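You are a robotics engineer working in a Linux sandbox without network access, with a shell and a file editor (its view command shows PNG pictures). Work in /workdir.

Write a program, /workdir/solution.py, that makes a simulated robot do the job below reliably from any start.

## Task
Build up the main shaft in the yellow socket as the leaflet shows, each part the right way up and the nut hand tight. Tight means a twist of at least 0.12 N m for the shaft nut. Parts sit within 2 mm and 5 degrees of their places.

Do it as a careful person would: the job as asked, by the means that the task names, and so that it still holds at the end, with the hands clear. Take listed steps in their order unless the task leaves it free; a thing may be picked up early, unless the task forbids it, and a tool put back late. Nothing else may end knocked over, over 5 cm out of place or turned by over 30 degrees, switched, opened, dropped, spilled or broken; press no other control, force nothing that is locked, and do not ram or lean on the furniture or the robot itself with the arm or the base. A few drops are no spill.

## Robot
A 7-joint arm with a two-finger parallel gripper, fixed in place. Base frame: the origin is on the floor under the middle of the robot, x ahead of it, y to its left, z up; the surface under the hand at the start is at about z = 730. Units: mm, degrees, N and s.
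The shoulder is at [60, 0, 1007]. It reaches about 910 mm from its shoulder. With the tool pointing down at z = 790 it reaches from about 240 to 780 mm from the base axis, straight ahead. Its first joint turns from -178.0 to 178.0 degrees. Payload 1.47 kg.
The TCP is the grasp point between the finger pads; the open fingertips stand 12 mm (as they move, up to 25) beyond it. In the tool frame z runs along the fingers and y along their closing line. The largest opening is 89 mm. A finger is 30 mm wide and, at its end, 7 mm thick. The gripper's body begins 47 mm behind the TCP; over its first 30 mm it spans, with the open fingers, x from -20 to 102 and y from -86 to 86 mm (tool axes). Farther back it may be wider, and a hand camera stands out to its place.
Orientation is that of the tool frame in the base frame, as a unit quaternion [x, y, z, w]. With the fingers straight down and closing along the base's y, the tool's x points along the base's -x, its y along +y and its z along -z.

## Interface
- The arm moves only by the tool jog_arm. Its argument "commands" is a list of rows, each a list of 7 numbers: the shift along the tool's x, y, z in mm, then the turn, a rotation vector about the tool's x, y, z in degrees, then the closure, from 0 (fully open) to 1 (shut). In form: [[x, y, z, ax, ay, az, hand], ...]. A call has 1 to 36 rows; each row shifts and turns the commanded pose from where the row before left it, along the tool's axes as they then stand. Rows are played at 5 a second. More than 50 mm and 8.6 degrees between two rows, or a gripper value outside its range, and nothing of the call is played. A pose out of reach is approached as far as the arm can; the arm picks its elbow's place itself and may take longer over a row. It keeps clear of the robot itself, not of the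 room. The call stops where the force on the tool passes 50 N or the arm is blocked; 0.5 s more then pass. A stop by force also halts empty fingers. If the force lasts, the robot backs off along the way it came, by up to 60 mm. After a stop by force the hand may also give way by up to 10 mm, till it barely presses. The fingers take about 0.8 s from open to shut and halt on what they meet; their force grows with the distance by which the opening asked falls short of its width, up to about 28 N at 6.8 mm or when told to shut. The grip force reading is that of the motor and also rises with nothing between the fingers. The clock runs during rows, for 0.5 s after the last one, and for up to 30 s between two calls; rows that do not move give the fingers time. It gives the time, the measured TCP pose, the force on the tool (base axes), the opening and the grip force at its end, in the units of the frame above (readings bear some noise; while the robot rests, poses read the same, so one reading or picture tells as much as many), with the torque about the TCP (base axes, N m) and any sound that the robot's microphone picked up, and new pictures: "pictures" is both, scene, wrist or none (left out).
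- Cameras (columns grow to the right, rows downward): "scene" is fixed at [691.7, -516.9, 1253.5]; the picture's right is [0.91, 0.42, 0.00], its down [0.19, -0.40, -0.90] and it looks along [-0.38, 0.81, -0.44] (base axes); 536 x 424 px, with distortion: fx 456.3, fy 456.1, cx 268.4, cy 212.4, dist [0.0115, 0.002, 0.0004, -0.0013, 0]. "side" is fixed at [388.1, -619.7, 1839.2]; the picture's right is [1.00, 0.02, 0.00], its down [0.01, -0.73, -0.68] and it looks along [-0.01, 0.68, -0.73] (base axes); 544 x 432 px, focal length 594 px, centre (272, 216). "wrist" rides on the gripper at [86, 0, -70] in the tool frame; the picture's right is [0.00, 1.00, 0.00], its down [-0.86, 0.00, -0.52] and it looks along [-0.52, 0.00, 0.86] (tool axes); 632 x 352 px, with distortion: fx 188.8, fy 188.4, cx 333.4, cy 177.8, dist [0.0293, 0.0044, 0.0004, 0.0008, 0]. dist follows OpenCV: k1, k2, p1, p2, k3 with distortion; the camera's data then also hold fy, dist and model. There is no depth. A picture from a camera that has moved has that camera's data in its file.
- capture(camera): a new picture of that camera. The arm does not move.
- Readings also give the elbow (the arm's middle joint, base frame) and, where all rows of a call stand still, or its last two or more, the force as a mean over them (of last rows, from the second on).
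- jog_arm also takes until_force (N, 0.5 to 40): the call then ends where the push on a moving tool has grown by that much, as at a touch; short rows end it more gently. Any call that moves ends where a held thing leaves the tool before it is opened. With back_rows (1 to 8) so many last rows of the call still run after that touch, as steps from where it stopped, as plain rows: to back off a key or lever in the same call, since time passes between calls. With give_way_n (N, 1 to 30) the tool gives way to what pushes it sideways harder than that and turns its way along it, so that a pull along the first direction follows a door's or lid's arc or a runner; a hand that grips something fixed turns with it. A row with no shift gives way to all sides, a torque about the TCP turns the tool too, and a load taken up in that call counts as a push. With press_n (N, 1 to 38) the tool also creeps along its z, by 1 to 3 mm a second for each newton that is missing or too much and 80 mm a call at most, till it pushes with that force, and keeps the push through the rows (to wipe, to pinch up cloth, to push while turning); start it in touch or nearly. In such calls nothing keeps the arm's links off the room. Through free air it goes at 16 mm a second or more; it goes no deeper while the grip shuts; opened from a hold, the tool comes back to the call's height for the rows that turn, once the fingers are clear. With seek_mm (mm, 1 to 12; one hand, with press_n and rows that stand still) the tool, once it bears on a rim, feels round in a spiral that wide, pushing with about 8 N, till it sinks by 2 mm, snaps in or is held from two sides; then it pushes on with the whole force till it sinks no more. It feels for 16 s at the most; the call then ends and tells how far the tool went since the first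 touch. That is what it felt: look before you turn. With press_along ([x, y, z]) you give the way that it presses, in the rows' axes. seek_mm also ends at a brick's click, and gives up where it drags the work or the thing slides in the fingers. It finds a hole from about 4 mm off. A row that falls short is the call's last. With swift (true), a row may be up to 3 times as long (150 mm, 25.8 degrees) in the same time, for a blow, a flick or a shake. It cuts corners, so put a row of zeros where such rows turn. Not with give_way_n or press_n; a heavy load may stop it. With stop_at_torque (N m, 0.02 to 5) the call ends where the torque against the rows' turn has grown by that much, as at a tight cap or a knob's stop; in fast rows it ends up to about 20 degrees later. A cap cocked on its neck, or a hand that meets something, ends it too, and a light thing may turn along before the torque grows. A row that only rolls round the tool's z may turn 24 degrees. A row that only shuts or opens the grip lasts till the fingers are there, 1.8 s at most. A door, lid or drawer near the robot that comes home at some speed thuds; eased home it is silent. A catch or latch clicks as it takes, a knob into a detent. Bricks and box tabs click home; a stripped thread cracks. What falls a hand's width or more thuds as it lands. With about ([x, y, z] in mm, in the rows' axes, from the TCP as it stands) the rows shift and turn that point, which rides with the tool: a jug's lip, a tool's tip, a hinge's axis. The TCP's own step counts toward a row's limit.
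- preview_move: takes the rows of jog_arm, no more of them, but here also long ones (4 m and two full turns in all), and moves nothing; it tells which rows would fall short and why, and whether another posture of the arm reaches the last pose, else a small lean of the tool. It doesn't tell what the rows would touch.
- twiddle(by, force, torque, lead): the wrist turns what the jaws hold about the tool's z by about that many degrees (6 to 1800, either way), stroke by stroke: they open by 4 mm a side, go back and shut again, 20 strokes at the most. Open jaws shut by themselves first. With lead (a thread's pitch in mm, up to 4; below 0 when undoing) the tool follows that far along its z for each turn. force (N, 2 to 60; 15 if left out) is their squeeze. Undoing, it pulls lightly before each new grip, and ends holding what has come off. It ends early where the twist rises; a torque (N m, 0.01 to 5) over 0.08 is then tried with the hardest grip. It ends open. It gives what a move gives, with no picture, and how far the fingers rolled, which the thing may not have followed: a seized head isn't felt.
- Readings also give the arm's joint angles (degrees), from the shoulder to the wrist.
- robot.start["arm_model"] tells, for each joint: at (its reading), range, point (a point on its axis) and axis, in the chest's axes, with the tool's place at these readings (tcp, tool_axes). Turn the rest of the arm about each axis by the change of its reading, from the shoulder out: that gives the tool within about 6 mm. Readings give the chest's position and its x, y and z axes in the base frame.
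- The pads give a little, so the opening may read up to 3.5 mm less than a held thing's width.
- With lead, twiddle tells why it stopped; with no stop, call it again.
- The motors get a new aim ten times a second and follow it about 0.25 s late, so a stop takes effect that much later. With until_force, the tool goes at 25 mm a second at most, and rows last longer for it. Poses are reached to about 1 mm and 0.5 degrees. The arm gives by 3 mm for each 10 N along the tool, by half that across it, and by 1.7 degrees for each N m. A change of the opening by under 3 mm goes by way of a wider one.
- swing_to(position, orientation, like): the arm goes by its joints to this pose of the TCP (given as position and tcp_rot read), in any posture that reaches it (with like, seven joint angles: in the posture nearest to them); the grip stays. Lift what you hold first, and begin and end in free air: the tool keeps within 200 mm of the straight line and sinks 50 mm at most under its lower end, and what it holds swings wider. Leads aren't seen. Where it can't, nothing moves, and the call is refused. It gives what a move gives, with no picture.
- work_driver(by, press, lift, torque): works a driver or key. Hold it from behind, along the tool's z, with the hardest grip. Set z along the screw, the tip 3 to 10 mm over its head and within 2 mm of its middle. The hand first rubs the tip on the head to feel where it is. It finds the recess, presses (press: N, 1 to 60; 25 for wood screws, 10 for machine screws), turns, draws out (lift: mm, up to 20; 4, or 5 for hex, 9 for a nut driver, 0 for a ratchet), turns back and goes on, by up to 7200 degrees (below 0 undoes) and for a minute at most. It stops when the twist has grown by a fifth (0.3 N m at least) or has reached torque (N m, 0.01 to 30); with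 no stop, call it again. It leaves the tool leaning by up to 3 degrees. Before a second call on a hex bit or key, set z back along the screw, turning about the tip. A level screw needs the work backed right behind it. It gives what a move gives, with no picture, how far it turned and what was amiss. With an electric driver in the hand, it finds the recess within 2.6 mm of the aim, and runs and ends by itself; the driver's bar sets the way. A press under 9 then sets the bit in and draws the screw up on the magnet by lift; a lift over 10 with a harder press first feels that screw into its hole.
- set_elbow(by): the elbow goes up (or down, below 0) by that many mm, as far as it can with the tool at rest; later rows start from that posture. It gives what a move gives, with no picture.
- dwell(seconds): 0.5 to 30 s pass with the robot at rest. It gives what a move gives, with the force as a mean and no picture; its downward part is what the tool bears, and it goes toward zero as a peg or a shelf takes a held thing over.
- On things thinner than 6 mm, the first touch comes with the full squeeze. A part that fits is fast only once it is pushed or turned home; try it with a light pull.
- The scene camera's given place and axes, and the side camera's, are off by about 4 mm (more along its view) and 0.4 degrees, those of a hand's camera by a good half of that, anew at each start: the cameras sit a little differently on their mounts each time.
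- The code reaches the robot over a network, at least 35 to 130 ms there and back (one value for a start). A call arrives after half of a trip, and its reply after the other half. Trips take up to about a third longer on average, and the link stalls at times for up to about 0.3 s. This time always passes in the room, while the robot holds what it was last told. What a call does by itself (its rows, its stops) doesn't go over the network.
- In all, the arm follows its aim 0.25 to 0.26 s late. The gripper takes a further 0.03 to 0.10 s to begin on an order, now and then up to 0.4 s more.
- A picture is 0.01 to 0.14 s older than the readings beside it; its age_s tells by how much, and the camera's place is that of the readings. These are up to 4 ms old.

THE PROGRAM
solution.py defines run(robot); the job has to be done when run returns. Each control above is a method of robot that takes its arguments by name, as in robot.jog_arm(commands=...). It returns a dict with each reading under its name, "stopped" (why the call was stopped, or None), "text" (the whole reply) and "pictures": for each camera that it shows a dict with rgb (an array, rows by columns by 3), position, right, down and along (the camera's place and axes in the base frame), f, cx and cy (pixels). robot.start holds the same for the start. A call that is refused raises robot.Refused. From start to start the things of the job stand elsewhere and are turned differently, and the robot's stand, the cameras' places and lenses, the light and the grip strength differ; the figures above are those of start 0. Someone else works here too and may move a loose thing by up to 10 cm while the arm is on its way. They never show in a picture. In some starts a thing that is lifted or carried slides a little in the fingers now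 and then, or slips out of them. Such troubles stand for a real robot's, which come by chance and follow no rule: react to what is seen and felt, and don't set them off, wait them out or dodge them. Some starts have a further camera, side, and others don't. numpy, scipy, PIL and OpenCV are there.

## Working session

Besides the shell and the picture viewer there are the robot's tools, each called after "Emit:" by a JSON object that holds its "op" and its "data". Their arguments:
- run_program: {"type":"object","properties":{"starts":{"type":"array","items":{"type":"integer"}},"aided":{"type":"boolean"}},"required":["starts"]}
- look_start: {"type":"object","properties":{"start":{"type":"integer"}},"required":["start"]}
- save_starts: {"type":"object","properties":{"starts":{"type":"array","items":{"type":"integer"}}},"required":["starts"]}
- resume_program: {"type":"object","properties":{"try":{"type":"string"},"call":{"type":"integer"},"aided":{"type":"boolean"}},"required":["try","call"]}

Start 0 reads:
clock: 0.0
position: [25.5, 461.6, 1123.0]
tcp_rot: [0.001, 1.0, 0.0, 0.0]
wrist_force: [0.2, -0.2, 0.7]
moment: [0.02, 0.01, -0.02]
finger_gap: 88.8
gripper_force: 0.0
joint angles: [92.5, -1.9, 1.7, 93.5, 0.1, 88.5, -85.7]
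elbow: [55.9, 43.5, 1301.8]
chest position: [-0.0, 0.2, 1007.1]
chest axes: [[1.0, -0.0002, 0.0], [0.0002, 1.0, 0.0], [0.0, 0.0, 1.0]]
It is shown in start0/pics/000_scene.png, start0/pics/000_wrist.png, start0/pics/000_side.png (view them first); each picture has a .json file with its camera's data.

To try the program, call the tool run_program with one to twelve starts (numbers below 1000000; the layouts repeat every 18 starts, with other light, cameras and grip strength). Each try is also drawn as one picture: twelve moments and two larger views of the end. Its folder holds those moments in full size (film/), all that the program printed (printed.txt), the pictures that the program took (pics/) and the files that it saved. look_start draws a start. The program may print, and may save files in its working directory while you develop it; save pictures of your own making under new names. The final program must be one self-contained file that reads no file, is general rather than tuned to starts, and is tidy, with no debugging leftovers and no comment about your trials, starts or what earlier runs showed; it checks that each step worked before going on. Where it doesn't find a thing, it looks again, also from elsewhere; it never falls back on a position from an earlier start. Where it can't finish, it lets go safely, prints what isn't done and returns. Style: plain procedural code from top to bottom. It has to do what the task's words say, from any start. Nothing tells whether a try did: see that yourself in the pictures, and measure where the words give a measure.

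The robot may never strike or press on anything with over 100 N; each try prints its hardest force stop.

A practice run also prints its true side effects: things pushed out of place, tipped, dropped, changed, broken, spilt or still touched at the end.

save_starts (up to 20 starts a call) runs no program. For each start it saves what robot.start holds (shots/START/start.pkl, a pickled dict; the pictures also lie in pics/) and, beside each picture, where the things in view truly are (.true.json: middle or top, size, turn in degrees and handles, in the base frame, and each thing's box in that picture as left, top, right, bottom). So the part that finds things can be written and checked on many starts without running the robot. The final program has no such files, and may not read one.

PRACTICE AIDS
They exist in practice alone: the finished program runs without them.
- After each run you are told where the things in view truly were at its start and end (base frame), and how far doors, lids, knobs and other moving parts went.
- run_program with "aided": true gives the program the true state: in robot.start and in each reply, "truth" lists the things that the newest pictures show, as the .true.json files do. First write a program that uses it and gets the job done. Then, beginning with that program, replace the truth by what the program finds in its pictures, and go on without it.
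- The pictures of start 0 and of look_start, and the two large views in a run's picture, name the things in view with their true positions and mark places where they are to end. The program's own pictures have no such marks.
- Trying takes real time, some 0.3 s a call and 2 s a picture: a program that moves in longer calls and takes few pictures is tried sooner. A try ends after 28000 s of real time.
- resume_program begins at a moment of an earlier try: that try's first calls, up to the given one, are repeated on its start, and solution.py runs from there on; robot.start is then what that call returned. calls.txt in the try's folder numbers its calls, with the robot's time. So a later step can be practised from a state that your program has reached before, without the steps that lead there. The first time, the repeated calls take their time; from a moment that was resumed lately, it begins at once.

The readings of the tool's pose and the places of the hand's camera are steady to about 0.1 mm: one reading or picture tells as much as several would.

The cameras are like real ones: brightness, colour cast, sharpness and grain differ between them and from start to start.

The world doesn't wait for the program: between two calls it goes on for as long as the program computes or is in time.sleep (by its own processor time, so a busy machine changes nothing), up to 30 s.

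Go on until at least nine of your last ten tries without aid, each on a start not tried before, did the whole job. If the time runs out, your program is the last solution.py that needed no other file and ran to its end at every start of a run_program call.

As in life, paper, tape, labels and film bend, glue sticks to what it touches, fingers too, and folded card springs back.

```bash
cd /workdir; ls -laR . | head -50; cat start0/pics/*.json; nproc; python3 -c "import cv2, scipy, numpy; print(cv2.__version__, scipy.__version__, numpy.__version__)"
```

```text
.:
total 16
drwxr-xr-x  4 agent agent 4096 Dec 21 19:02 .
drwxr-xr-x 22 root  root  4096 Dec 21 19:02 ..
drwxr-xr-x  2 agent agent 4096 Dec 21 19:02 pics
drwxr-xr-x  3 agent agent 4096 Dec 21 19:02 start0

./pics:
total 8
drwxr-xr-x 2 agent agent 4096 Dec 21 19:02 .
drwxr-xr-x 4 agent agent 4096 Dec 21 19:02 ..

./start0:
total 12
drwxr-xr-x 3 agent agent 4096 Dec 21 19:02 .
drwxr-xr-x 4 agent agent 4096 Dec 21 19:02 ..
drwxr-xr-x 2 agent agent 4096 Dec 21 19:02 pics

./start0/pics:
total 916
drwxr-xr-x 2 agent agent   4096 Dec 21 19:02 .
drwxr-xr-x 3 agent agent   4096 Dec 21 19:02 ..
-rw-r--r-- 1 agent agent    271 Jan  1  1970 000_scene.json
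-rw-r--r-- 1 agent agent 306856 Jan  1  1970 000_scene.png
-rw-r--r-- 1 agent agent    192 Jan  1  1970 000_side.json
-rw-r--r-- 1 agent agent 312348 Jan  1  1970 000_side.png
-rw-r--r-- 1 agent agent    272 Jan  1  1970 000_wrist.json
-rw-r--r-- 1 agent agent 292476 Jan  1  1970 000_wrist.png
{"position": [691.7, -516.9, 1253.5], "right": [0.9056, 0.4241, 0.0], "down": [0.1858, -0.3966, -0.899], "along": [-0.3813, 0.8141, -0.438], "f": 456.3, "cx": 268.4, "cy": 212.4, "fy": 456.1, "dist": [0.0115, 0.002, 0.0004, -0.0013, 0], "model": "radial", "age_s": 0.034}{"position": [388.1, -619.7, 1839.2], "right": [0.9998, 0.02, 0.0], "down": [0.0147, -0.732, -0.6811], "along": [-0.0136, 0.681, -0.7322], "f": 593.5, "cx": 272.0, "cy": 216.0, "age_s": 0.037}{"position": [-60.6, 461.3, 1194.1], "right": [0.0008, 1.0, -0.0011], "down": [0.8561, -0.0001, 0.5168], "along": [0.5168, -0.0013, -0.8561], "f": 188.8, "cx": 333.4, "cy": 177.8, "fy": 188.4, "dist": [0.0293, 0.0044, 0.0004, 0.0008, 0], "model": "radial", "age_s": 0.029}2
4.12.0 1.16.1 2.3.5
```

View /workdir/start0/pics/000_scene.png

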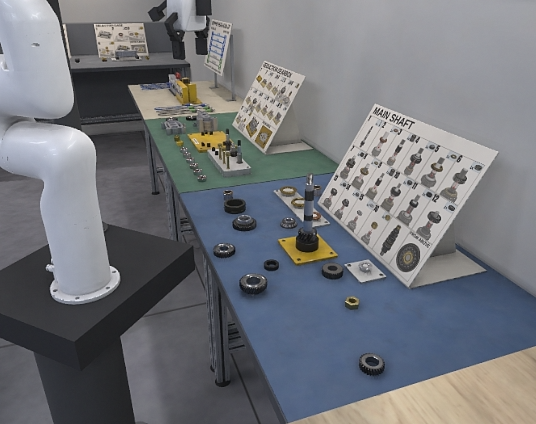

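View /workdir/start0/pics/000_wrist.png

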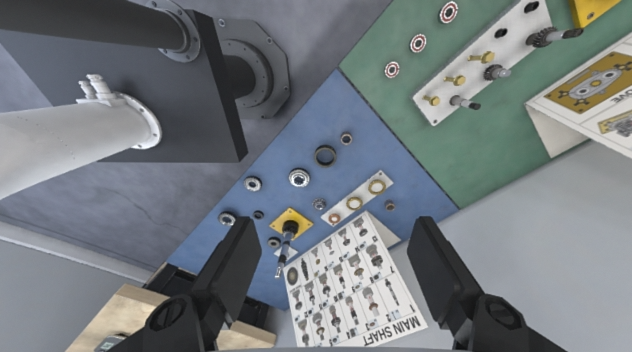

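View /workdir/start0/pics/000_side.png

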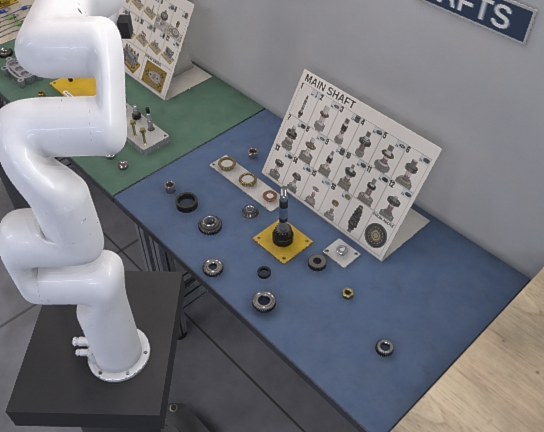

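Emit:
{"op": "look_start", "data": {"start": 0}}

```text
clock: 0.0
position: [25.5, 461.6, 1123.0]
tcp_rot: [0.001, 1.0, 0.0, 0.0]
wrist_force: [0.2, -0.2, 0.7]
moment: [0.02, 0.01, -0.02]
finger_gap: 88.8
gripper_force: 0.0
joint angles: [92.5, -1.9, 1.7, 93.5, 0.1, 88.5, -85.7]
elbow: [55.9, 43.5, 1301.8]
chest position: [-0.0, 0.2, 1007.1]
chest axes: [[1.0, -0.0002, 0.0], [0.0002, 1.0, 0.0], [0.0, 0.0, 1.0]]
pictures: runs/001_start0/pics/000_scene.png, runs/001_start0/pics/000_wrist.png, runs/001_start0/pics/000_side.png
```

Emit:
{"op": "save_starts", "data": {"starts": [0,1,2,3,4,5,6,7,8,9,10,11,12,13,14,15,16,17]}}

```text
shots/0: start.pkl, 
shots/1: start.pkl, 
shots/2: start.pkl, 
shots/3: start.pkl, 
shots/4: start.pkl, 
shots/5: start.pkl, 
shots/6: start.pkl, 
shots/7: start.pkl, 
shots/8: start.pkl, 
shots/9: start.pkl, 
shots/10: start.pkl, 
shots/11: start.pkl, 
shots/12: start.pkl, 
shots/13: start.pkl, 
shots/14: start.pkl, 
shots/15: start.pkl, 
shots/16: start.pkl, 
shots/17: start.pkl, 
```

```bash
cd /workdir; ls -R shots/0 runs; cat shots/0/pics/*side*.true.json; python3 -c "
import pickle
s=pickle.load(open('shots/0/start.pkl','rb'))
for k,v in s.items():
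    if k!='pictures': print(k,v)
    else:
        for c,p in v.items(): print(c,{a:(b if a!='rgb' else b.shape) for a,b in p.items()})
"
```

```text
runs:
001_start0

runs/001_start0:
pics

runs/001_start0/pics:
000_scene.json
000_scene.png
000_side.json
000_side.png
000_wrist.json
000_wrist.png

shots/0:
pics
start.pkl

shots/0/pics:
000_scene.json
000_scene.png
000_side.json
000_side.png
000_wrist.json
000_wrist.png
stopped None
text clock: 0.0
position: [25.5, 461.6, 1123.0]
tcp_rot: [0.001, 1.0, 0.0, 0.0]
wrist_force: [0.2, -0.2, 0.7]
moment: [0.02, 0.01, -0.02]
finger_gap: 88.8
gripper_force: 0.0
joint angles: [92.5, -1.9, 1.7, 93.5, 0.1, 88.5, -85.7]
elbow: [55.9, 43.5, 1301.8]
chest position: [-0.0, 0.2, 1007.1]
chest axes: [[1.0, -0.0002, 0.0], [0.0002, 1.0, 0.0], [0.0, 0.0, 1.0]]
clock 0.0
position [25.5, 461.6, 1123.0]
tcp_rot [0.001, 1.0, 0.0, 0.0]
wrist_force [0.2, -0.2, 0.7]
moment [0.02, 0.01, -0.02]
finger_gap 88.8
gripper_force 0.0
joint angles [92.5, -1.9, 1.7, 93.5, 0.1, 88.5, -85.7]
elbow [55.9, 43.5, 1301.8]
chest position [-0.0, 0.2, 1007.1]
chest axes [[1.0, -0.0002, 0.0], [0.0002, 1.0, 0.0], [0.0, 0.0, 1.0]]
scene {'position': array([ 691.7, -516.9, 1253.5]), 'right': array([0.9056, 0.4241, 0.    ]), 'down': array([ 0.1858, -0.3966, -0.899 ]), 'along': array([-0.3813,  0.8141, -0.438 ]), 'f': 456.3, 'cx': 268.4, 'cy': 212.4, 'fy': 456.1, 'dist': array([ 0.0115,  0.002 ,  0.0004, -0.0013,  0.    ]), 'model': 'radial', 'age_s': 0.034, 'rgb': (424, 536, 3)}
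wrist {'position': array([ -60.6,  461.3, 1194.1]), 'right': array([ 8.0e-04,  1.0e+00, -1.1e-03]), 'down': array([ 8.561e-01, -1.000e-04,  5.168e-01]), 'along': array([ 0.5168, -0.0013, -0.8561]), 'f': 188.8, 'cx': 333.4, 'cy': 177.8, 'fy': 188.4, 'dist': array([0.0293, 0.0044, 0.0004, 0.0008, 0.    ]), 'model': 'radial', 'age_s': 0.029, 'rgb': (352, 632, 3)}
side {'position': array([ 388.1, -619.7, 1839.2]), 'right': array([0.9998, 0.02  , 0.    ]), 'down': array([ 0.0147, -0.732 , -0.6811]), 'along': array([-0.0136,  0.681 , -0.7322]), 'f': 593.5, 'cx': 272.0, 'cy': 216.0, 'age_s': 0.037, 'rgb': (432, 544, 3)}
arm_model {'at': [92.52, -1.92, 1.71, 93.46, 0.07, 88.48, -85.69], 'range': [[-175.0, 175.0], [-116.0, 118.0], [-175.0, 175.0], [-3.0, 181.0], [-175.0, 175.0], [-95.0, 178.0], [-175.0, 175.0]], 'point': [[60.0, 0.0, 0.0], [60.0, 0.0, 0.0], [60.4, -9.8, 292.8], [56.6, 42.5, 294.6], [31.1, 386.0, 362.9], [31.1, 386.0, 362.9], [25.5, 461.8, 265.8]], 'axis': [[0.0, 0.0, 1.0], [-0.999, -0.044, 0.0], [0.0015, -0.0335, 0.9994], [-0.9973, -0.0737, -0.001], [-0.0737, 0.9969, -0.0269], [-0.9973, -0.0737, 0.0002], [-0.0002, -0.0003, -1.0]], 'slides': [False, False, False, False, False, False, False], 'tcp': [25.4, 461.8, 116.0], 'tool_axes': [[-1.0, 0.0015, 0.0002], [0.0015, 1.0, -0.0003], [-0.0002, -0.0003, -1.0]]}cat: 'shots/0/pics/*side*.true.json': No such file or directory
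```

View /workdir/runs/001_start0/pics/000_side.png

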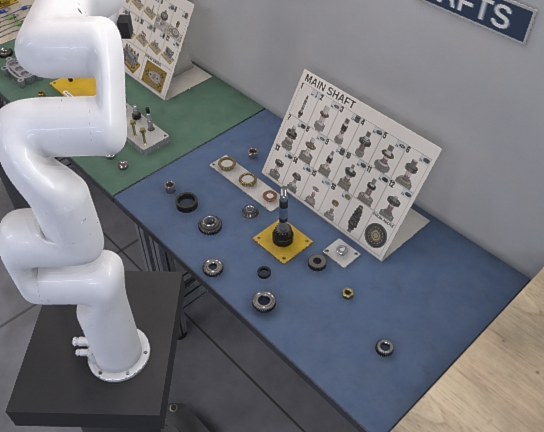

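```bash
cd /workdir; find . -name "*true*" | head; ls shots/*/pics | head -60; python3 -c "
import pickle
for i in range(18):
    s=pickle.load(open(f'shots/{i}/start.pkl','rb'))
    print(i,s['position'],s['tcp_rot'],s['joint angles'],s['chest position'],[(c,p['rgb'].shape,p['f'],p['position'].tolist()) for c,p in s['pictures'].items()], [k for k in s if 'tru' in k])
"
python3 -c "
from PIL import Image
import numpy as np
for cam in ['scene','wrist']:
  for part in range(2):
    ims=[Image.open(f'/workdir/shots/{i}/pics/000_{cam}.png') for i in range(part*9,part*9+9)]
    w=max(i.width for i in ims);h=max(i.height for i in ims)
    M=Image.new('RGB',(w*3,h*3))
    for k,i in enumerate(ims): M.paste(i,((k%3)*w,(k//3)*h))
    M.save(f'/workdir/pics/m_{cam}{part}.png')
"
```

```text
shots/0/pics:
000_scene.json
000_scene.png
000_side.json
000_side.png
000_wrist.json
000_wrist.png

shots/1/pics:
000_scene.json
000_scene.png
000_side.json
000_side.png
000_wrist.json
000_wrist.png

shots/10/pics:
000_scene.json
000_scene.png
000_side.json
000_side.png
000_wrist.json
000_wrist.png

shots/11/pics:
000_scene.json
000_scene.png
000_side.json
000_side.png
000_wrist.json
000_wrist.png

shots/12/pics:
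000_scene.json
000_scene.png
000_side.json
000_side.png
000_wrist.json
000_wrist.png

shots/13/pics:
000_scene.json
000_scene.png
000_side.json
000_side.png
000_wrist.json
000_wrist.png

shots/14/pics:
000_scene.json
000_scene.png
000_side.json
000_side.png
000_wrist.json
000_wrist.png

shots/15/pics:
000_scene.json
000_scene.png
000_side.json
0 [25.5, 461.6, 1123.0] [0.001, 1.0, 0.0, 0.0] [92.5, -1.9, 1.7, 93.5, 0.1, 88.5, -85.7] [-0.0, 0.2, 1007.1] [('scene', (424, 536, 3), 456.3, [691.7, -516.9, 1253.5]), ('wrist', (352, 632, 3), 188.8, [-60.6, 461.3, 1194.1]), ('side', (432, 544, 3), 593.5, [388.1, -619.7, 1839.2])] []
1 [211.2, 442.8, 1138.2] [0.0, 1.0, 0.0, 0.0] [71.0, -0.2, 0.2, 89.0, 0.0, 91.2, -108.8] [-0.0, 0.1, 1006.9] [('scene', (424, 536, 3), 510.9, [-219.7, 804.4, 1077.5]), ('wrist', (352, 632, 3), 188.8, [125.6, 444.0, 1209.4]), ('side', (432, 544, 3), 484.8, [-5.1, -473.7, 1420.2])] []
2 [371.2, 295.5, 1123.8] [0.0, 1.0, 0.0, 0.0] [43.3, -8.6, 0.2, 100.5, 0.0, 88.1, -136.5] [0.0, 0.1, 1007.1] [('scene', (424, 536, 3), 474.4, [449.1, -545.5, 1159.6]), ('wrist', (352, 632, 3), 188.8, [286.2, 295.2, 1194.7]), ('side', (432, 544, 3), 487.8, [-368.0, 562.9, 1374.0])] []
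3 [402.6, 128.7, 1045.9] [0.0, 1.0, 0.0, 0.0] [76.2, -32.7, -43.1, 124.6, -22.0, 81.2, -138.5] [-0.1, 0.0, 1007.1] [('scene', (424, 536, 3), 502.2, [355.8, -574.8, 1276.8]), ('wrist', (352, 632, 3), 188.8, [316.8, 129.4, 1117.0]), ('side', (432, 544, 3), 558.6, [-371.8, 395.0, 1532.5])] []
4 [198.2, 476.7, 1039.6] [0.0, 1.0, 0.0, 0.0] [73.6, 3.3, 0.2, 101.1, 0.0, 75.6, -106.1] [0.0, -0.1, 1006.9] [('scene', (424, 536, 3), 463.6, [-353.8, 375.6, 1273.7]), ('wrist', (352, 632, 3), 188.8, [113.3, 476.9, 1110.6]), ('side', (432, 544, 3), 553.9, [530.9, -485.2, 1532.0])] []
5 [405.3, 347.0, 1125.6] [0.0, 1.0, 0.0, 0.0] [44.4, 3.6, 0.8, 86.6, -0.1, 89.8, -134.8] [0.3, -0.1, 1007.2] [('scene', (424, 536, 3), 487.2, [-296.9, 594.8, 1292.4]), ('wrist', (352, 632, 3), 188.8, [319.3, 347.7, 1196.4]), ('side', (432, 544, 3), 474.4, [669.0, -396.1, 1453.7])] []
6 [447.6, -136.0, 1054.7] [0.0, 1.0, 0.0, 0.0] [-44.1, -14.4, 21.8, 116.4, 5.4, 77.1, 155.8] [0.0, 0.1, 1007.3] [('scene', (424, 536, 3), 562.7, [-389.2, -960.9, 1320.2]), ('wrist', (352, 632, 3), 188.8, [361.3, -135.7, 1125.7]), ('side', (432, 544, 3), 593.5, [-50.1, 569.4, 1902.4])] []
7 [23.9, 476.2, 1065.6] [0.0, 1.0, 0.0, 0.0] [93.7, -0.4, 0.6, 101.2, 0.0, 79.2, -85.6] [-0.1, 0.1, 1007.1] [('scene', (424, 536, 3), 532.7, [-517.6, 531.7, 1173.0]), ('wrist', (352, 632, 3), 188.8, [-62.0, 476.7, 1136.6]), ('side', (432, 544, 3), 459.4, [556.0, -251.9, 1592.4])] []
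8 [156.4, 431.5, 1043.4] [0.0, 1.0, 0.0, 0.0] [76.7, -7.2, 0.6, 112.3, 0.1, 75.0, -102.7] [0.2, 0.1, 1007.1] [('scene', (424, 536, 3), 510.2, [408.6, -389.1, 1289.7]), ('wrist', (352, 632, 3), 188.8, [70.3, 430.7, 1114.4]), ('side', (432, 544, 3), 569.4, [-377.8, 721.5, 1411.3])] []
9 [137.3, 418.5, 1088.3] [0.0, 1.0, 0.0, 0.0] [79.3, -10.2, 0.2, 108.0, 0.0, 82.2, -100.5] [-0.0, -0.1, 1006.9] [('scene', (424, 536, 3), 562.7, [-718.2, 598.2, 1290.4]), ('wrist', (352, 632, 3), 188.8, [51.3, 417.7, 1159.6]), ('side', (432, 544, 3), 414.2, [610.7, -149.4, 1699.8])] []
10 [375.9, 379.0, 1097.8] [0.0, 1.0, 0.0, 0.0] [49.7, 3.4, 0.6, 91.5, 0.0, 85.1, -129.8] [-0.0, -0.1, 1007.0] [('scene', (424, 536, 3), 501.6, [-39.6, 798.3, 1123.9]), ('wrist', (352, 632, 3), 188.8, [290.4, 379.9, 1168.8]), ('side', (432, 544, 3), 593.5, [-55.9, -930.7, 1567.7])] []
11 [347.5, 270.9, 1126.5] [0.0, 1.0, 0.0, 0.0] [45.8, -15.0, -2.1, 106.3, -0.5, 88.7, -136.2] [-0.1, 0.0, 1006.8] [('scene', (424, 536, 3), 512.3, [-346.2, 559.5, 1221.0]), ('wrist', (352, 632, 3), 188.8, [261.5, 271.5, 1197.7]), ('side', (432, 544, 3), 528.4, [410.8, -362.4, 1532.2])] []
12 [380.4, -25.6, 1129.9] [0.0, 1.0, 0.0, 0.0] [-96.3, -61.6, 42.5, 112.6, 40.8, 114.6, 126.9] [0.0, 0.2, 1007.0] [('scene', (424, 536, 3), 562.7, [26.0, 756.3, 1155.6]), ('wrist', (352, 632, 3), 188.8, [294.8, -26.3, 1200.9]), ('side', (432, 544, 3), 482.0, [75.0, -651.5, 1612.2])] []
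13 [365.7, 140.0, 1108.3] [0.0, 1.0, 0.0, 0.0] [69.0, -33.1, -31.0, 118.6, -16.4, 90.6, -137.8] [-0.0, -0.2, 1006.9] [('scene', (424, 536, 3), 562.7, [327.6, -883.7, 1332.5]), ('wrist', (352, 632, 3), 188.8, [279.6, 140.3, 1179.4]), ('side', (432, 544, 3), 543.9, [-388.0, 499.2, 1475.3])] []
14 [201.5, 376.7, 1090.2] [0.0, 1.0, 0.0, 0.0] [69.0, -14.6, 0.4, 111.9, 0.1, 82.7, -110.7] [0.1, 0.1, 1007.0] [('scene', (424, 536, 3), 562.7, [-438.0, 743.7, 1203.2]), ('wrist', (352, 632, 3), 188.8, [115.1, 376.9, 1161.1]), ('side', (432, 544, 3), 505.8, [441.2, -226.9, 1567.8])] []
15 [88.3, 357.8, 1042.3] [0.0, 1.0, 0.0, 0.0] [84.8, -23.3, 0.5, 127.3, 0.2, 76.0, -94.7] [-0.0, -0.2, 1007.1] [('scene', (424, 536, 3), 562.7, [-352.9, 557.2, 1081.7]), ('wrist', (352, 632, 3), 188.8, [2.8, 358.6, 1113.1]), ('side', (432, 544, 3), 466.9, [572.1, -490.9, 1461.1])] []
16 [367.5, 134.9, 1118.9] [0.0, 1.0, 0.0, 0.0] [68.7, -32.8, -30.9, 116.5, -16.2, 92.3, -138.8] [0.2, -0.1, 1007.0] [('scene', (424, 536, 3), 506.9, [-39.8, -904.8, 1119.8]), ('wrist', (352, 632, 3), 188.8, [281.6, 135.6, 1190.3]), ('side', (432, 544, 3), 587.9, [-8.4, 457.8, 1513.4])] []
17 [410.3, 327.3, 1118.5] [0.0, 1.0, 0.0, 0.0] [41.8, 1.2, 1.3, 90.7, 0.0, 88.1, -136.9] [-0.1, 0.0, 1007.0] [('scene', (424, 536, 3), 540.2, [751.7, -436.8, 1234.9]), ('wrist', (352, 632, 3), 188.8, [324.9, 328.2, 1189.5]), ('side', (432, 544, 3), 593.5, [352.9, -758.7, 1556.4])] []
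```

View /workdir/pics/m_scene0.png

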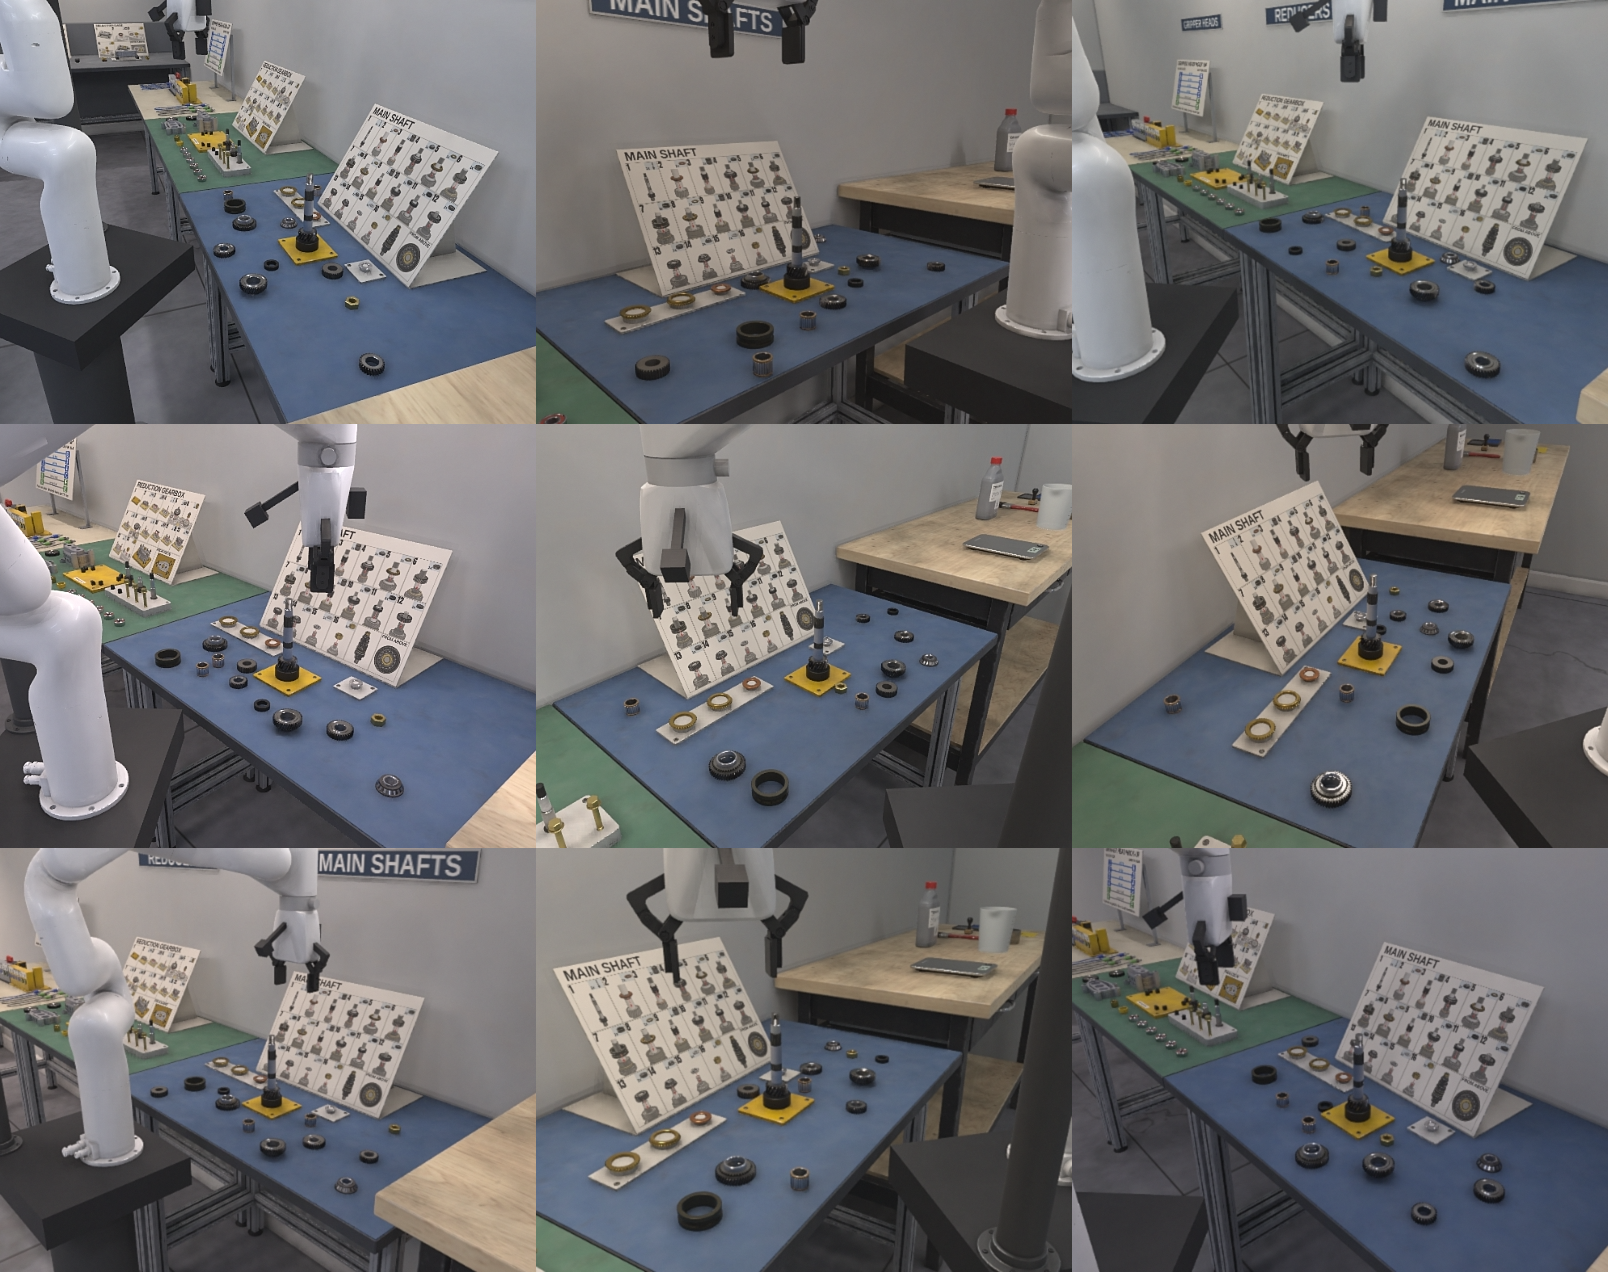

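View /workdir/pics/m_scene1.png

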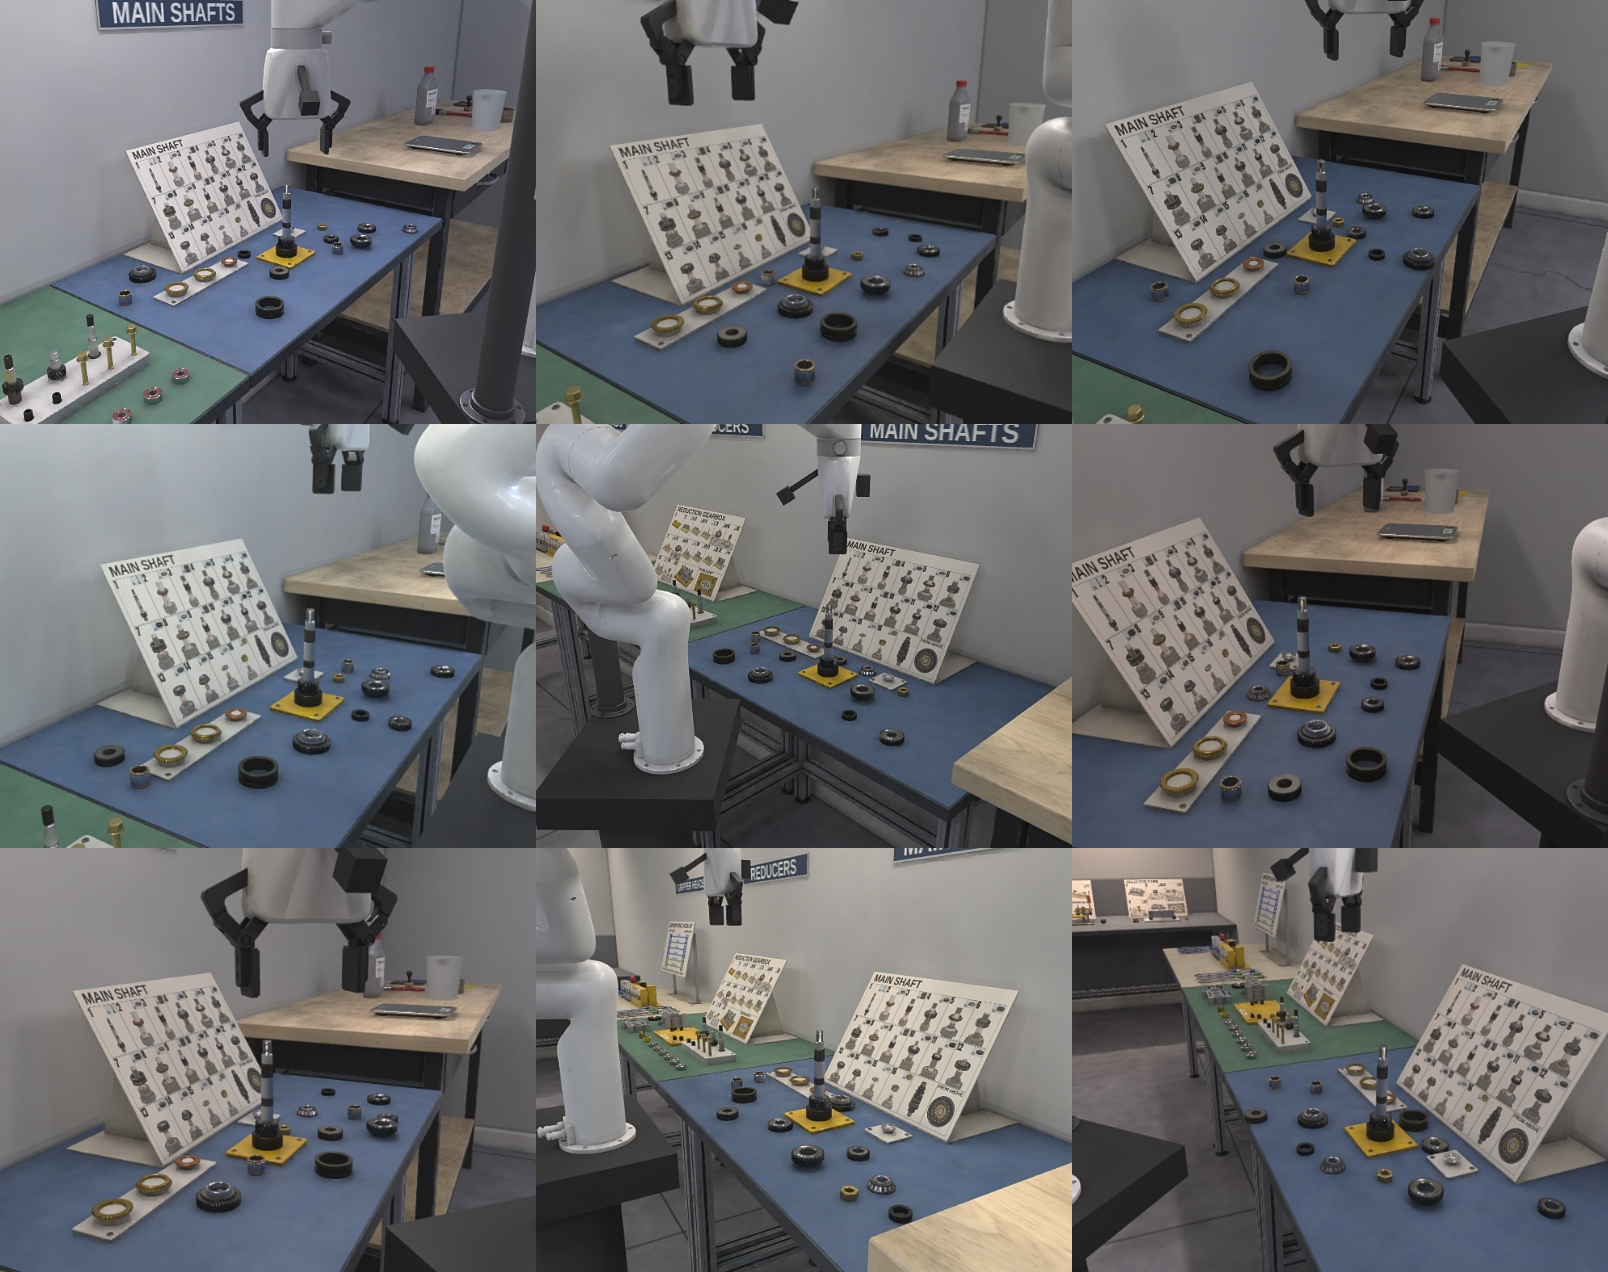

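```bash
cd /workdir; cat > solution.py <<'E'
def run(robot):
    import os
    print(os.getcwd(), os.listdir('.'))
    print({k:v for k,v in robot.start.items() if k not in ('pictures','arm_model','text')})
    r=robot.capture(camera='wrist')
    print({k:v for k,v in r.items() if k not in ('pictures',)})
    print([m for m in dir(robot) if not m.startswith('_')])
    r=robot.preview_move(commands=[[0,0,100,0,0,0,0],[0,0,0,0,0,170,0]])
    print(r)
E
python3 -c "
from PIL import Image
for c in ['scene','side']:
    im=Image.open(f'shots/0/pics/000_{c}.png'); im.crop((160,50,530,400)).resize((370*4,350*4),Image.LANCZOS).save(f'pics/z_{c}.png')
"
```

```text
(no output)
```

Emit:
{"op": "run_program", "data": {"starts": [0], "aided": true}}

```text
start 0: the program ran to its end; ended at 0 s after 2 calls; force stops 0; side effects: none; picture: runs/003_start0/film.png
truly, at the start (base frame, mm): 
truly, at the end (base frame, mm): 
/workdir/runs/003_start0 ['.link', 'solution.py', 'printed.txt', 'pics']
{'stopped': None, 'clock': 0.0, 'position': [25.5, 461.6, 1123.0], 'tcp_rot': [0.001, 1.0, 0.0, 0.0], 'wrist_force': [0.2, -0.2, 0.7], 'moment': [0.02, 0.01, -0.02], 'finger_gap': 88.8, 'gripper_force': 0.0, 'joint angles': [92.5, -1.9, 1.7, 93.5, 0.1, 88.5, -85.7], 'elbow': [55.9, 43.5, 1301.8], 'chest position': [-0.0, 0.2, 1007.1], 'chest axes': [[1.0, -0.0002, 0.0], [0.0002, 1.0, 0.0], [0.0, 0.0, 1.0]], 'truth': []}
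{'stopped': None, 'text': 'taken', 'taken': '', 'truth': []}
['Refused', 'start']
{'stopped': None, 'text': 'every row is in reach', 'every row is in reach': '', 'truth': [], 'pictures': {}}
```

View /workdir/pics/z_side.png

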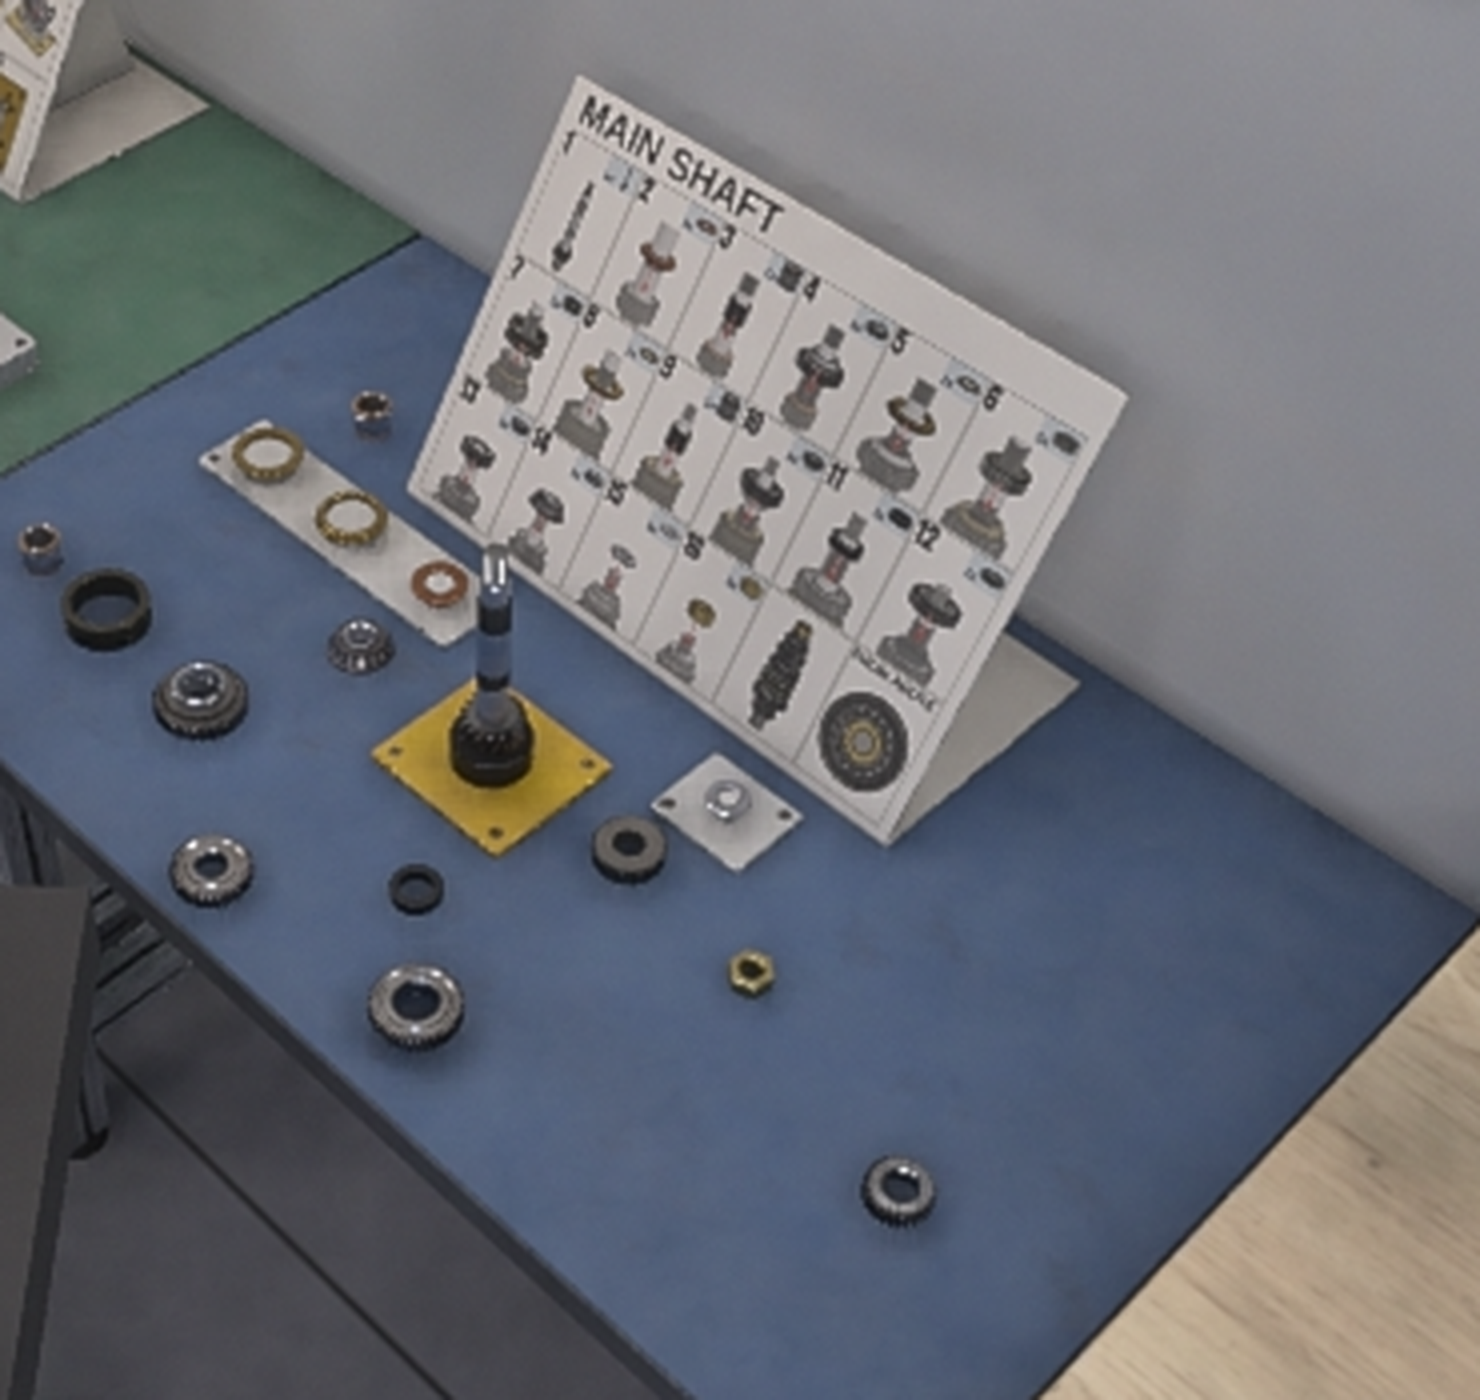

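```bash
cd /workdir; mkdir -p dev; cat > dev/geo.py <<'E'
import numpy as np, cv2, json, pickle
from PIL import Image
def load(path):
    p=json.load(open(path+'.json'))
    p={k:(np.array(v,float) if isinstance(v,list) else v) for k,v in p.items()}
    p['rgb']=np.array(Image.open(path+'.png').convert('RGB'))
    return p
def KD(p):
    K=np.array([[p['f'],0,p['cx']],[0,p.get('fy',p['f']),p['cy']],[0,0,1.]])
    return K,np.array(p.get('dist',np.zeros(5)),float)
def Rc(p):
    R=np.array([p['right'],p['down'],p['along']],float)
    u,s,vt=np.linalg.svd(R); return u@vt
def proj(p,X):
    X=np.asarray(X,float); c=(X-p['position'])@Rc(p).T
    x=c[...,0]/c[...,2]; y=c[...,1]/c[...,2]
    K,d=KD(p); r2=x*x+y*y; k=1+d[0]*r2+d[1]*r2*r2+d[4]*r2**3
    xd=x*k+2*d[2]*x*y+d[3]*(r2+2*x*x); yd=y*k+d[2]*(r2+2*y*y)+2*d[3]*x*y
    return np.stack([K[0,0]*xd+K[0,2],K[1,1]*yd+K[1,2]],-1)
def ray(p,uv):
    K,d=KD(p); uv=np.asarray(uv,float)
    n=cv2.undistortPointsIter(uv.reshape(-1,1,2),K,d,None,None,(3,30,1e-9)).reshape(-1,2)
    v=np.c_[n,np.ones(len(n))]@Rc(p); v/=np.linalg.norm(v,axis=1)[:,None]
    return v.reshape(uv.shape[:-1]+(3,))
def onz(p,uv,z):
    v=ray(p,uv); return p['position']+v*((z-p['position'][2])/v[...,2])[...,None]
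def tri(obs):
    A=np.zeros((3,3));b=np.zeros(3)
    for p,uv in obs:
        v=ray(p,uv);M=np.eye(3)-np.outer(v,v);A+=M;b+=M@p['position']
    X=np.linalg.solve(A,b)
    return X,[np.round(proj(p,X)-uv,1) for p,uv in obs]
def montage(ims,cols,path,scale=1,labels=None):
    ims=[cv2.resize(i,None,fx=scale,fy=scale,interpolation=cv2.INTER_CUBIC) if scale!=1 else i.copy() for i in ims]
    h=max(i.shape[0] for i in ims);w=max(i.shape[1] for i in ims)
    M=np.zeros((h*((len(ims)+cols-1)//cols),w*cols,3),np.uint8)
    for k,i in enumerate(ims):
        i=np.ascontiguousarray(i)
        if labels: cv2.putText(i,str(labels[k]),(3,14),0,0.5,(255,255,0),1)
        M[k//cols*h:k//cols*h+i.shape[0],k%cols*w:k%cols*w+i.shape[1]]=i
    Image.fromarray(M).save(path)
E
cat > dev/t1.py <<'E'
from geo import *
a=load('../shots/0/pics/000_scene');b=load('../shots/0/pics/000_side')
z=lambda x,y:(160+(x+.5)/4-.5,50+(y+.5)/4-.5)
for n,ua,ub in [('TL',(374,104),z(579,75)),('TR',(498,152),z(1128,397)),('BR',(409,288),z(887,845)),('BL',(318,201),z(408,490)),('shafttop',(310,174),z(497,548)),('y1',(278,240),z(372,752)),('y2',(296,263),z(497,853)),('y3',(338,254),z(612,765)),('nut',(352,301),z(751,970)),('washer',(366,266),z(728,798))]:
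    print(n,*tri([(a,ua),(b,ub)]))
E
cd dev; python3 t1.py
```

```text
TL [439.88002711 679.14519917 989.79486522] [array([ 1.9, -1. ]), array([-1.7,  1.2])]
TR [734.85963299 373.67539091 991.82703225] [array([ 1.7, -0.6]), array([-1.3,  0.6])]
BR [629.35801926 269.35582858 730.14790547] [array([ 1. , -0.4]), array([-0.7,  0.5])]
BL [335.07587059 566.47738757 737.17463435] [array([ 0.5, -0.2]), array([-0.4,  0.3])]
shafttop [393.09058242 333.7246211  908.04912001] [array([ 1.4, -0.8]), array([-1.2,  1. ])]
y1 [319.55104241 335.4869834  730.24769107] [array([ 0.9, -0.5]), array([-0.7,  0.7])]
y2 [397.11463945 254.97350652 733.95056016] [array([ 0.9, -0.6]), array([-0.7,  0.7])]
y3 [467.30796053 324.17842046 735.73543359] [array([ 0.6, -0.3]), array([-0.5,  0.4])]
nut [541.66451938 171.44260164 737.55217897] [array([ 0.8, -0.4]), array([-0.6,  0.5])]
washer [536.00221572 296.14369702 739.7356474 ] [array([ 0.7, -0.3]), array([-0.5,  0.4])]
```

```bash
cd /workdir; cat > dev/mot.py <<'E'
import numpy as np
from scipy.spatial.transform import Rotation as Rot
CAM_P=np.array([86,0,-70.]); 
def tool(yaw,tilt=0):
    "yaw: heading of the tool's -x (deg); tilt>0: fingers point that way"
    R0=np.array([[-1,0,0],[0,1,0],[0,0,-1.]])
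    return Rot.from_euler('z',yaw,degrees=True).as_matrix()@Rot.from_euler('y',-tilt,degrees=True).as_matrix()@R0
class Arm:
    def __init__(s,robot,grip=0):
        s.r=robot; s.last=robot.start; s.g=grip; s.sync()
    def sync(s):
        s.p=np.array(s.last['position'],float); s.R=Rot.from_quat(s.last['tcp_rot']).as_matrix()
    def meas(s): return np.array(s.last['position'],float),Rot.from_quat(s.last['tcp_rot']).as_matrix()
    def rows(s,p0,R0,p1,R1,g,step=45,ang=8):
        rv=Rot.from_matrix(R0.T@R1).as_rotvec(degrees=True)
        n=int(max(1,np.ceil(np.linalg.norm(p1-p0)/step),np.ceil(np.linalg.norm(rv)/ang)))
        out=[];R=R0;dR=Rot.from_rotvec(rv/n,degrees=True).as_matrix()
        for i in range(n):
            out.append([*map(float,R.T@(p1-p0)/n),*map(float,rv/n),float(g)]);R=R@dR
        return out
    def jog(s,rows,**k):
        s.last=s.r.jog_arm(commands=rows,**k); return s.last
    def go(s,*wps,g=None,step=45,ang=8,resync=True,still=0,show=True,**k):
        if g is not None: s.g=g
        if resync: s.sync()
        rows=[]
        for p,R in wps:
            p=np.array(p,float); R=s.R if R is None else R
            rows+=s.rows(s.p,s.R,p,R,s.g,step,ang); s.p,s.R=p,R
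        rows+=[[0,0,0,0,0,0,s.g]]*still
        while len(rows)>36:
            s.jog(rows[:36]);rows=rows[36:]
        r=s.jog(rows,**k)
        if show:
            p,R=s.meas()
            print('t',r['clock'],'p',p,'err',np.round(p-s.p,1),np.round(Rot.from_matrix(R@s.R.T).as_rotvec(degrees=True),2),'F',r['wrist_force'],'M',r['moment'],'gap',r['finger_gap'],r['gripper_force'],'stop',r['stopped'],'q',r['joint angles'])
        return r
E
cat > solution.py <<'E'
import sys; sys.path.insert(0,'/workdir/dev')
from mot import *
def run(robot):
    A=Arm(robot)
    TL=np.array([440,679,990.]);TR=np.array([735,374,992.]);BR=np.array([629,269,731.]);BL=np.array([335,567,733.])
    u=(TR-TL+BR-BL)/2; v=(BL-TL+BR-TR)/2
    n=np.cross(u,v);n/=np.linalg.norm(n)
    if n[2]<0:n=-n
    yaw=np.degrees(np.arctan2(-n[1],-n[0])); print(n,yaw)
    R=tool(yaw,29)
    r=A.go(([330,380,1123],R),pictures='wrist'); print(r['text'])
    for b,d in ((0.22,150),(0.5,150)):
      for a in ((0.15,0.38,0.62,0.85) if b<0.3 else (0.85,0.62,0.38,0.15)):
        c=TL+a*u+b*v+d*n
        p=c-R@CAM_P
        if b>0.3 and abs(a-0.5)<0.3:
            c=TL+a*u+0.33*v+d*n; p=c-R@CAM_P
        A.go((p,R),pictures='wrist')
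    for a in (0.08,0.92):
        c=TL+a*u+0.72*v+150*n;p=c-R@CAM_P
        A.go(([A.p[0],A.p[1],1050],R),([p[0],p[1],1050],R),(p,R),pictures='both')
E
```

```text
(no output)
```

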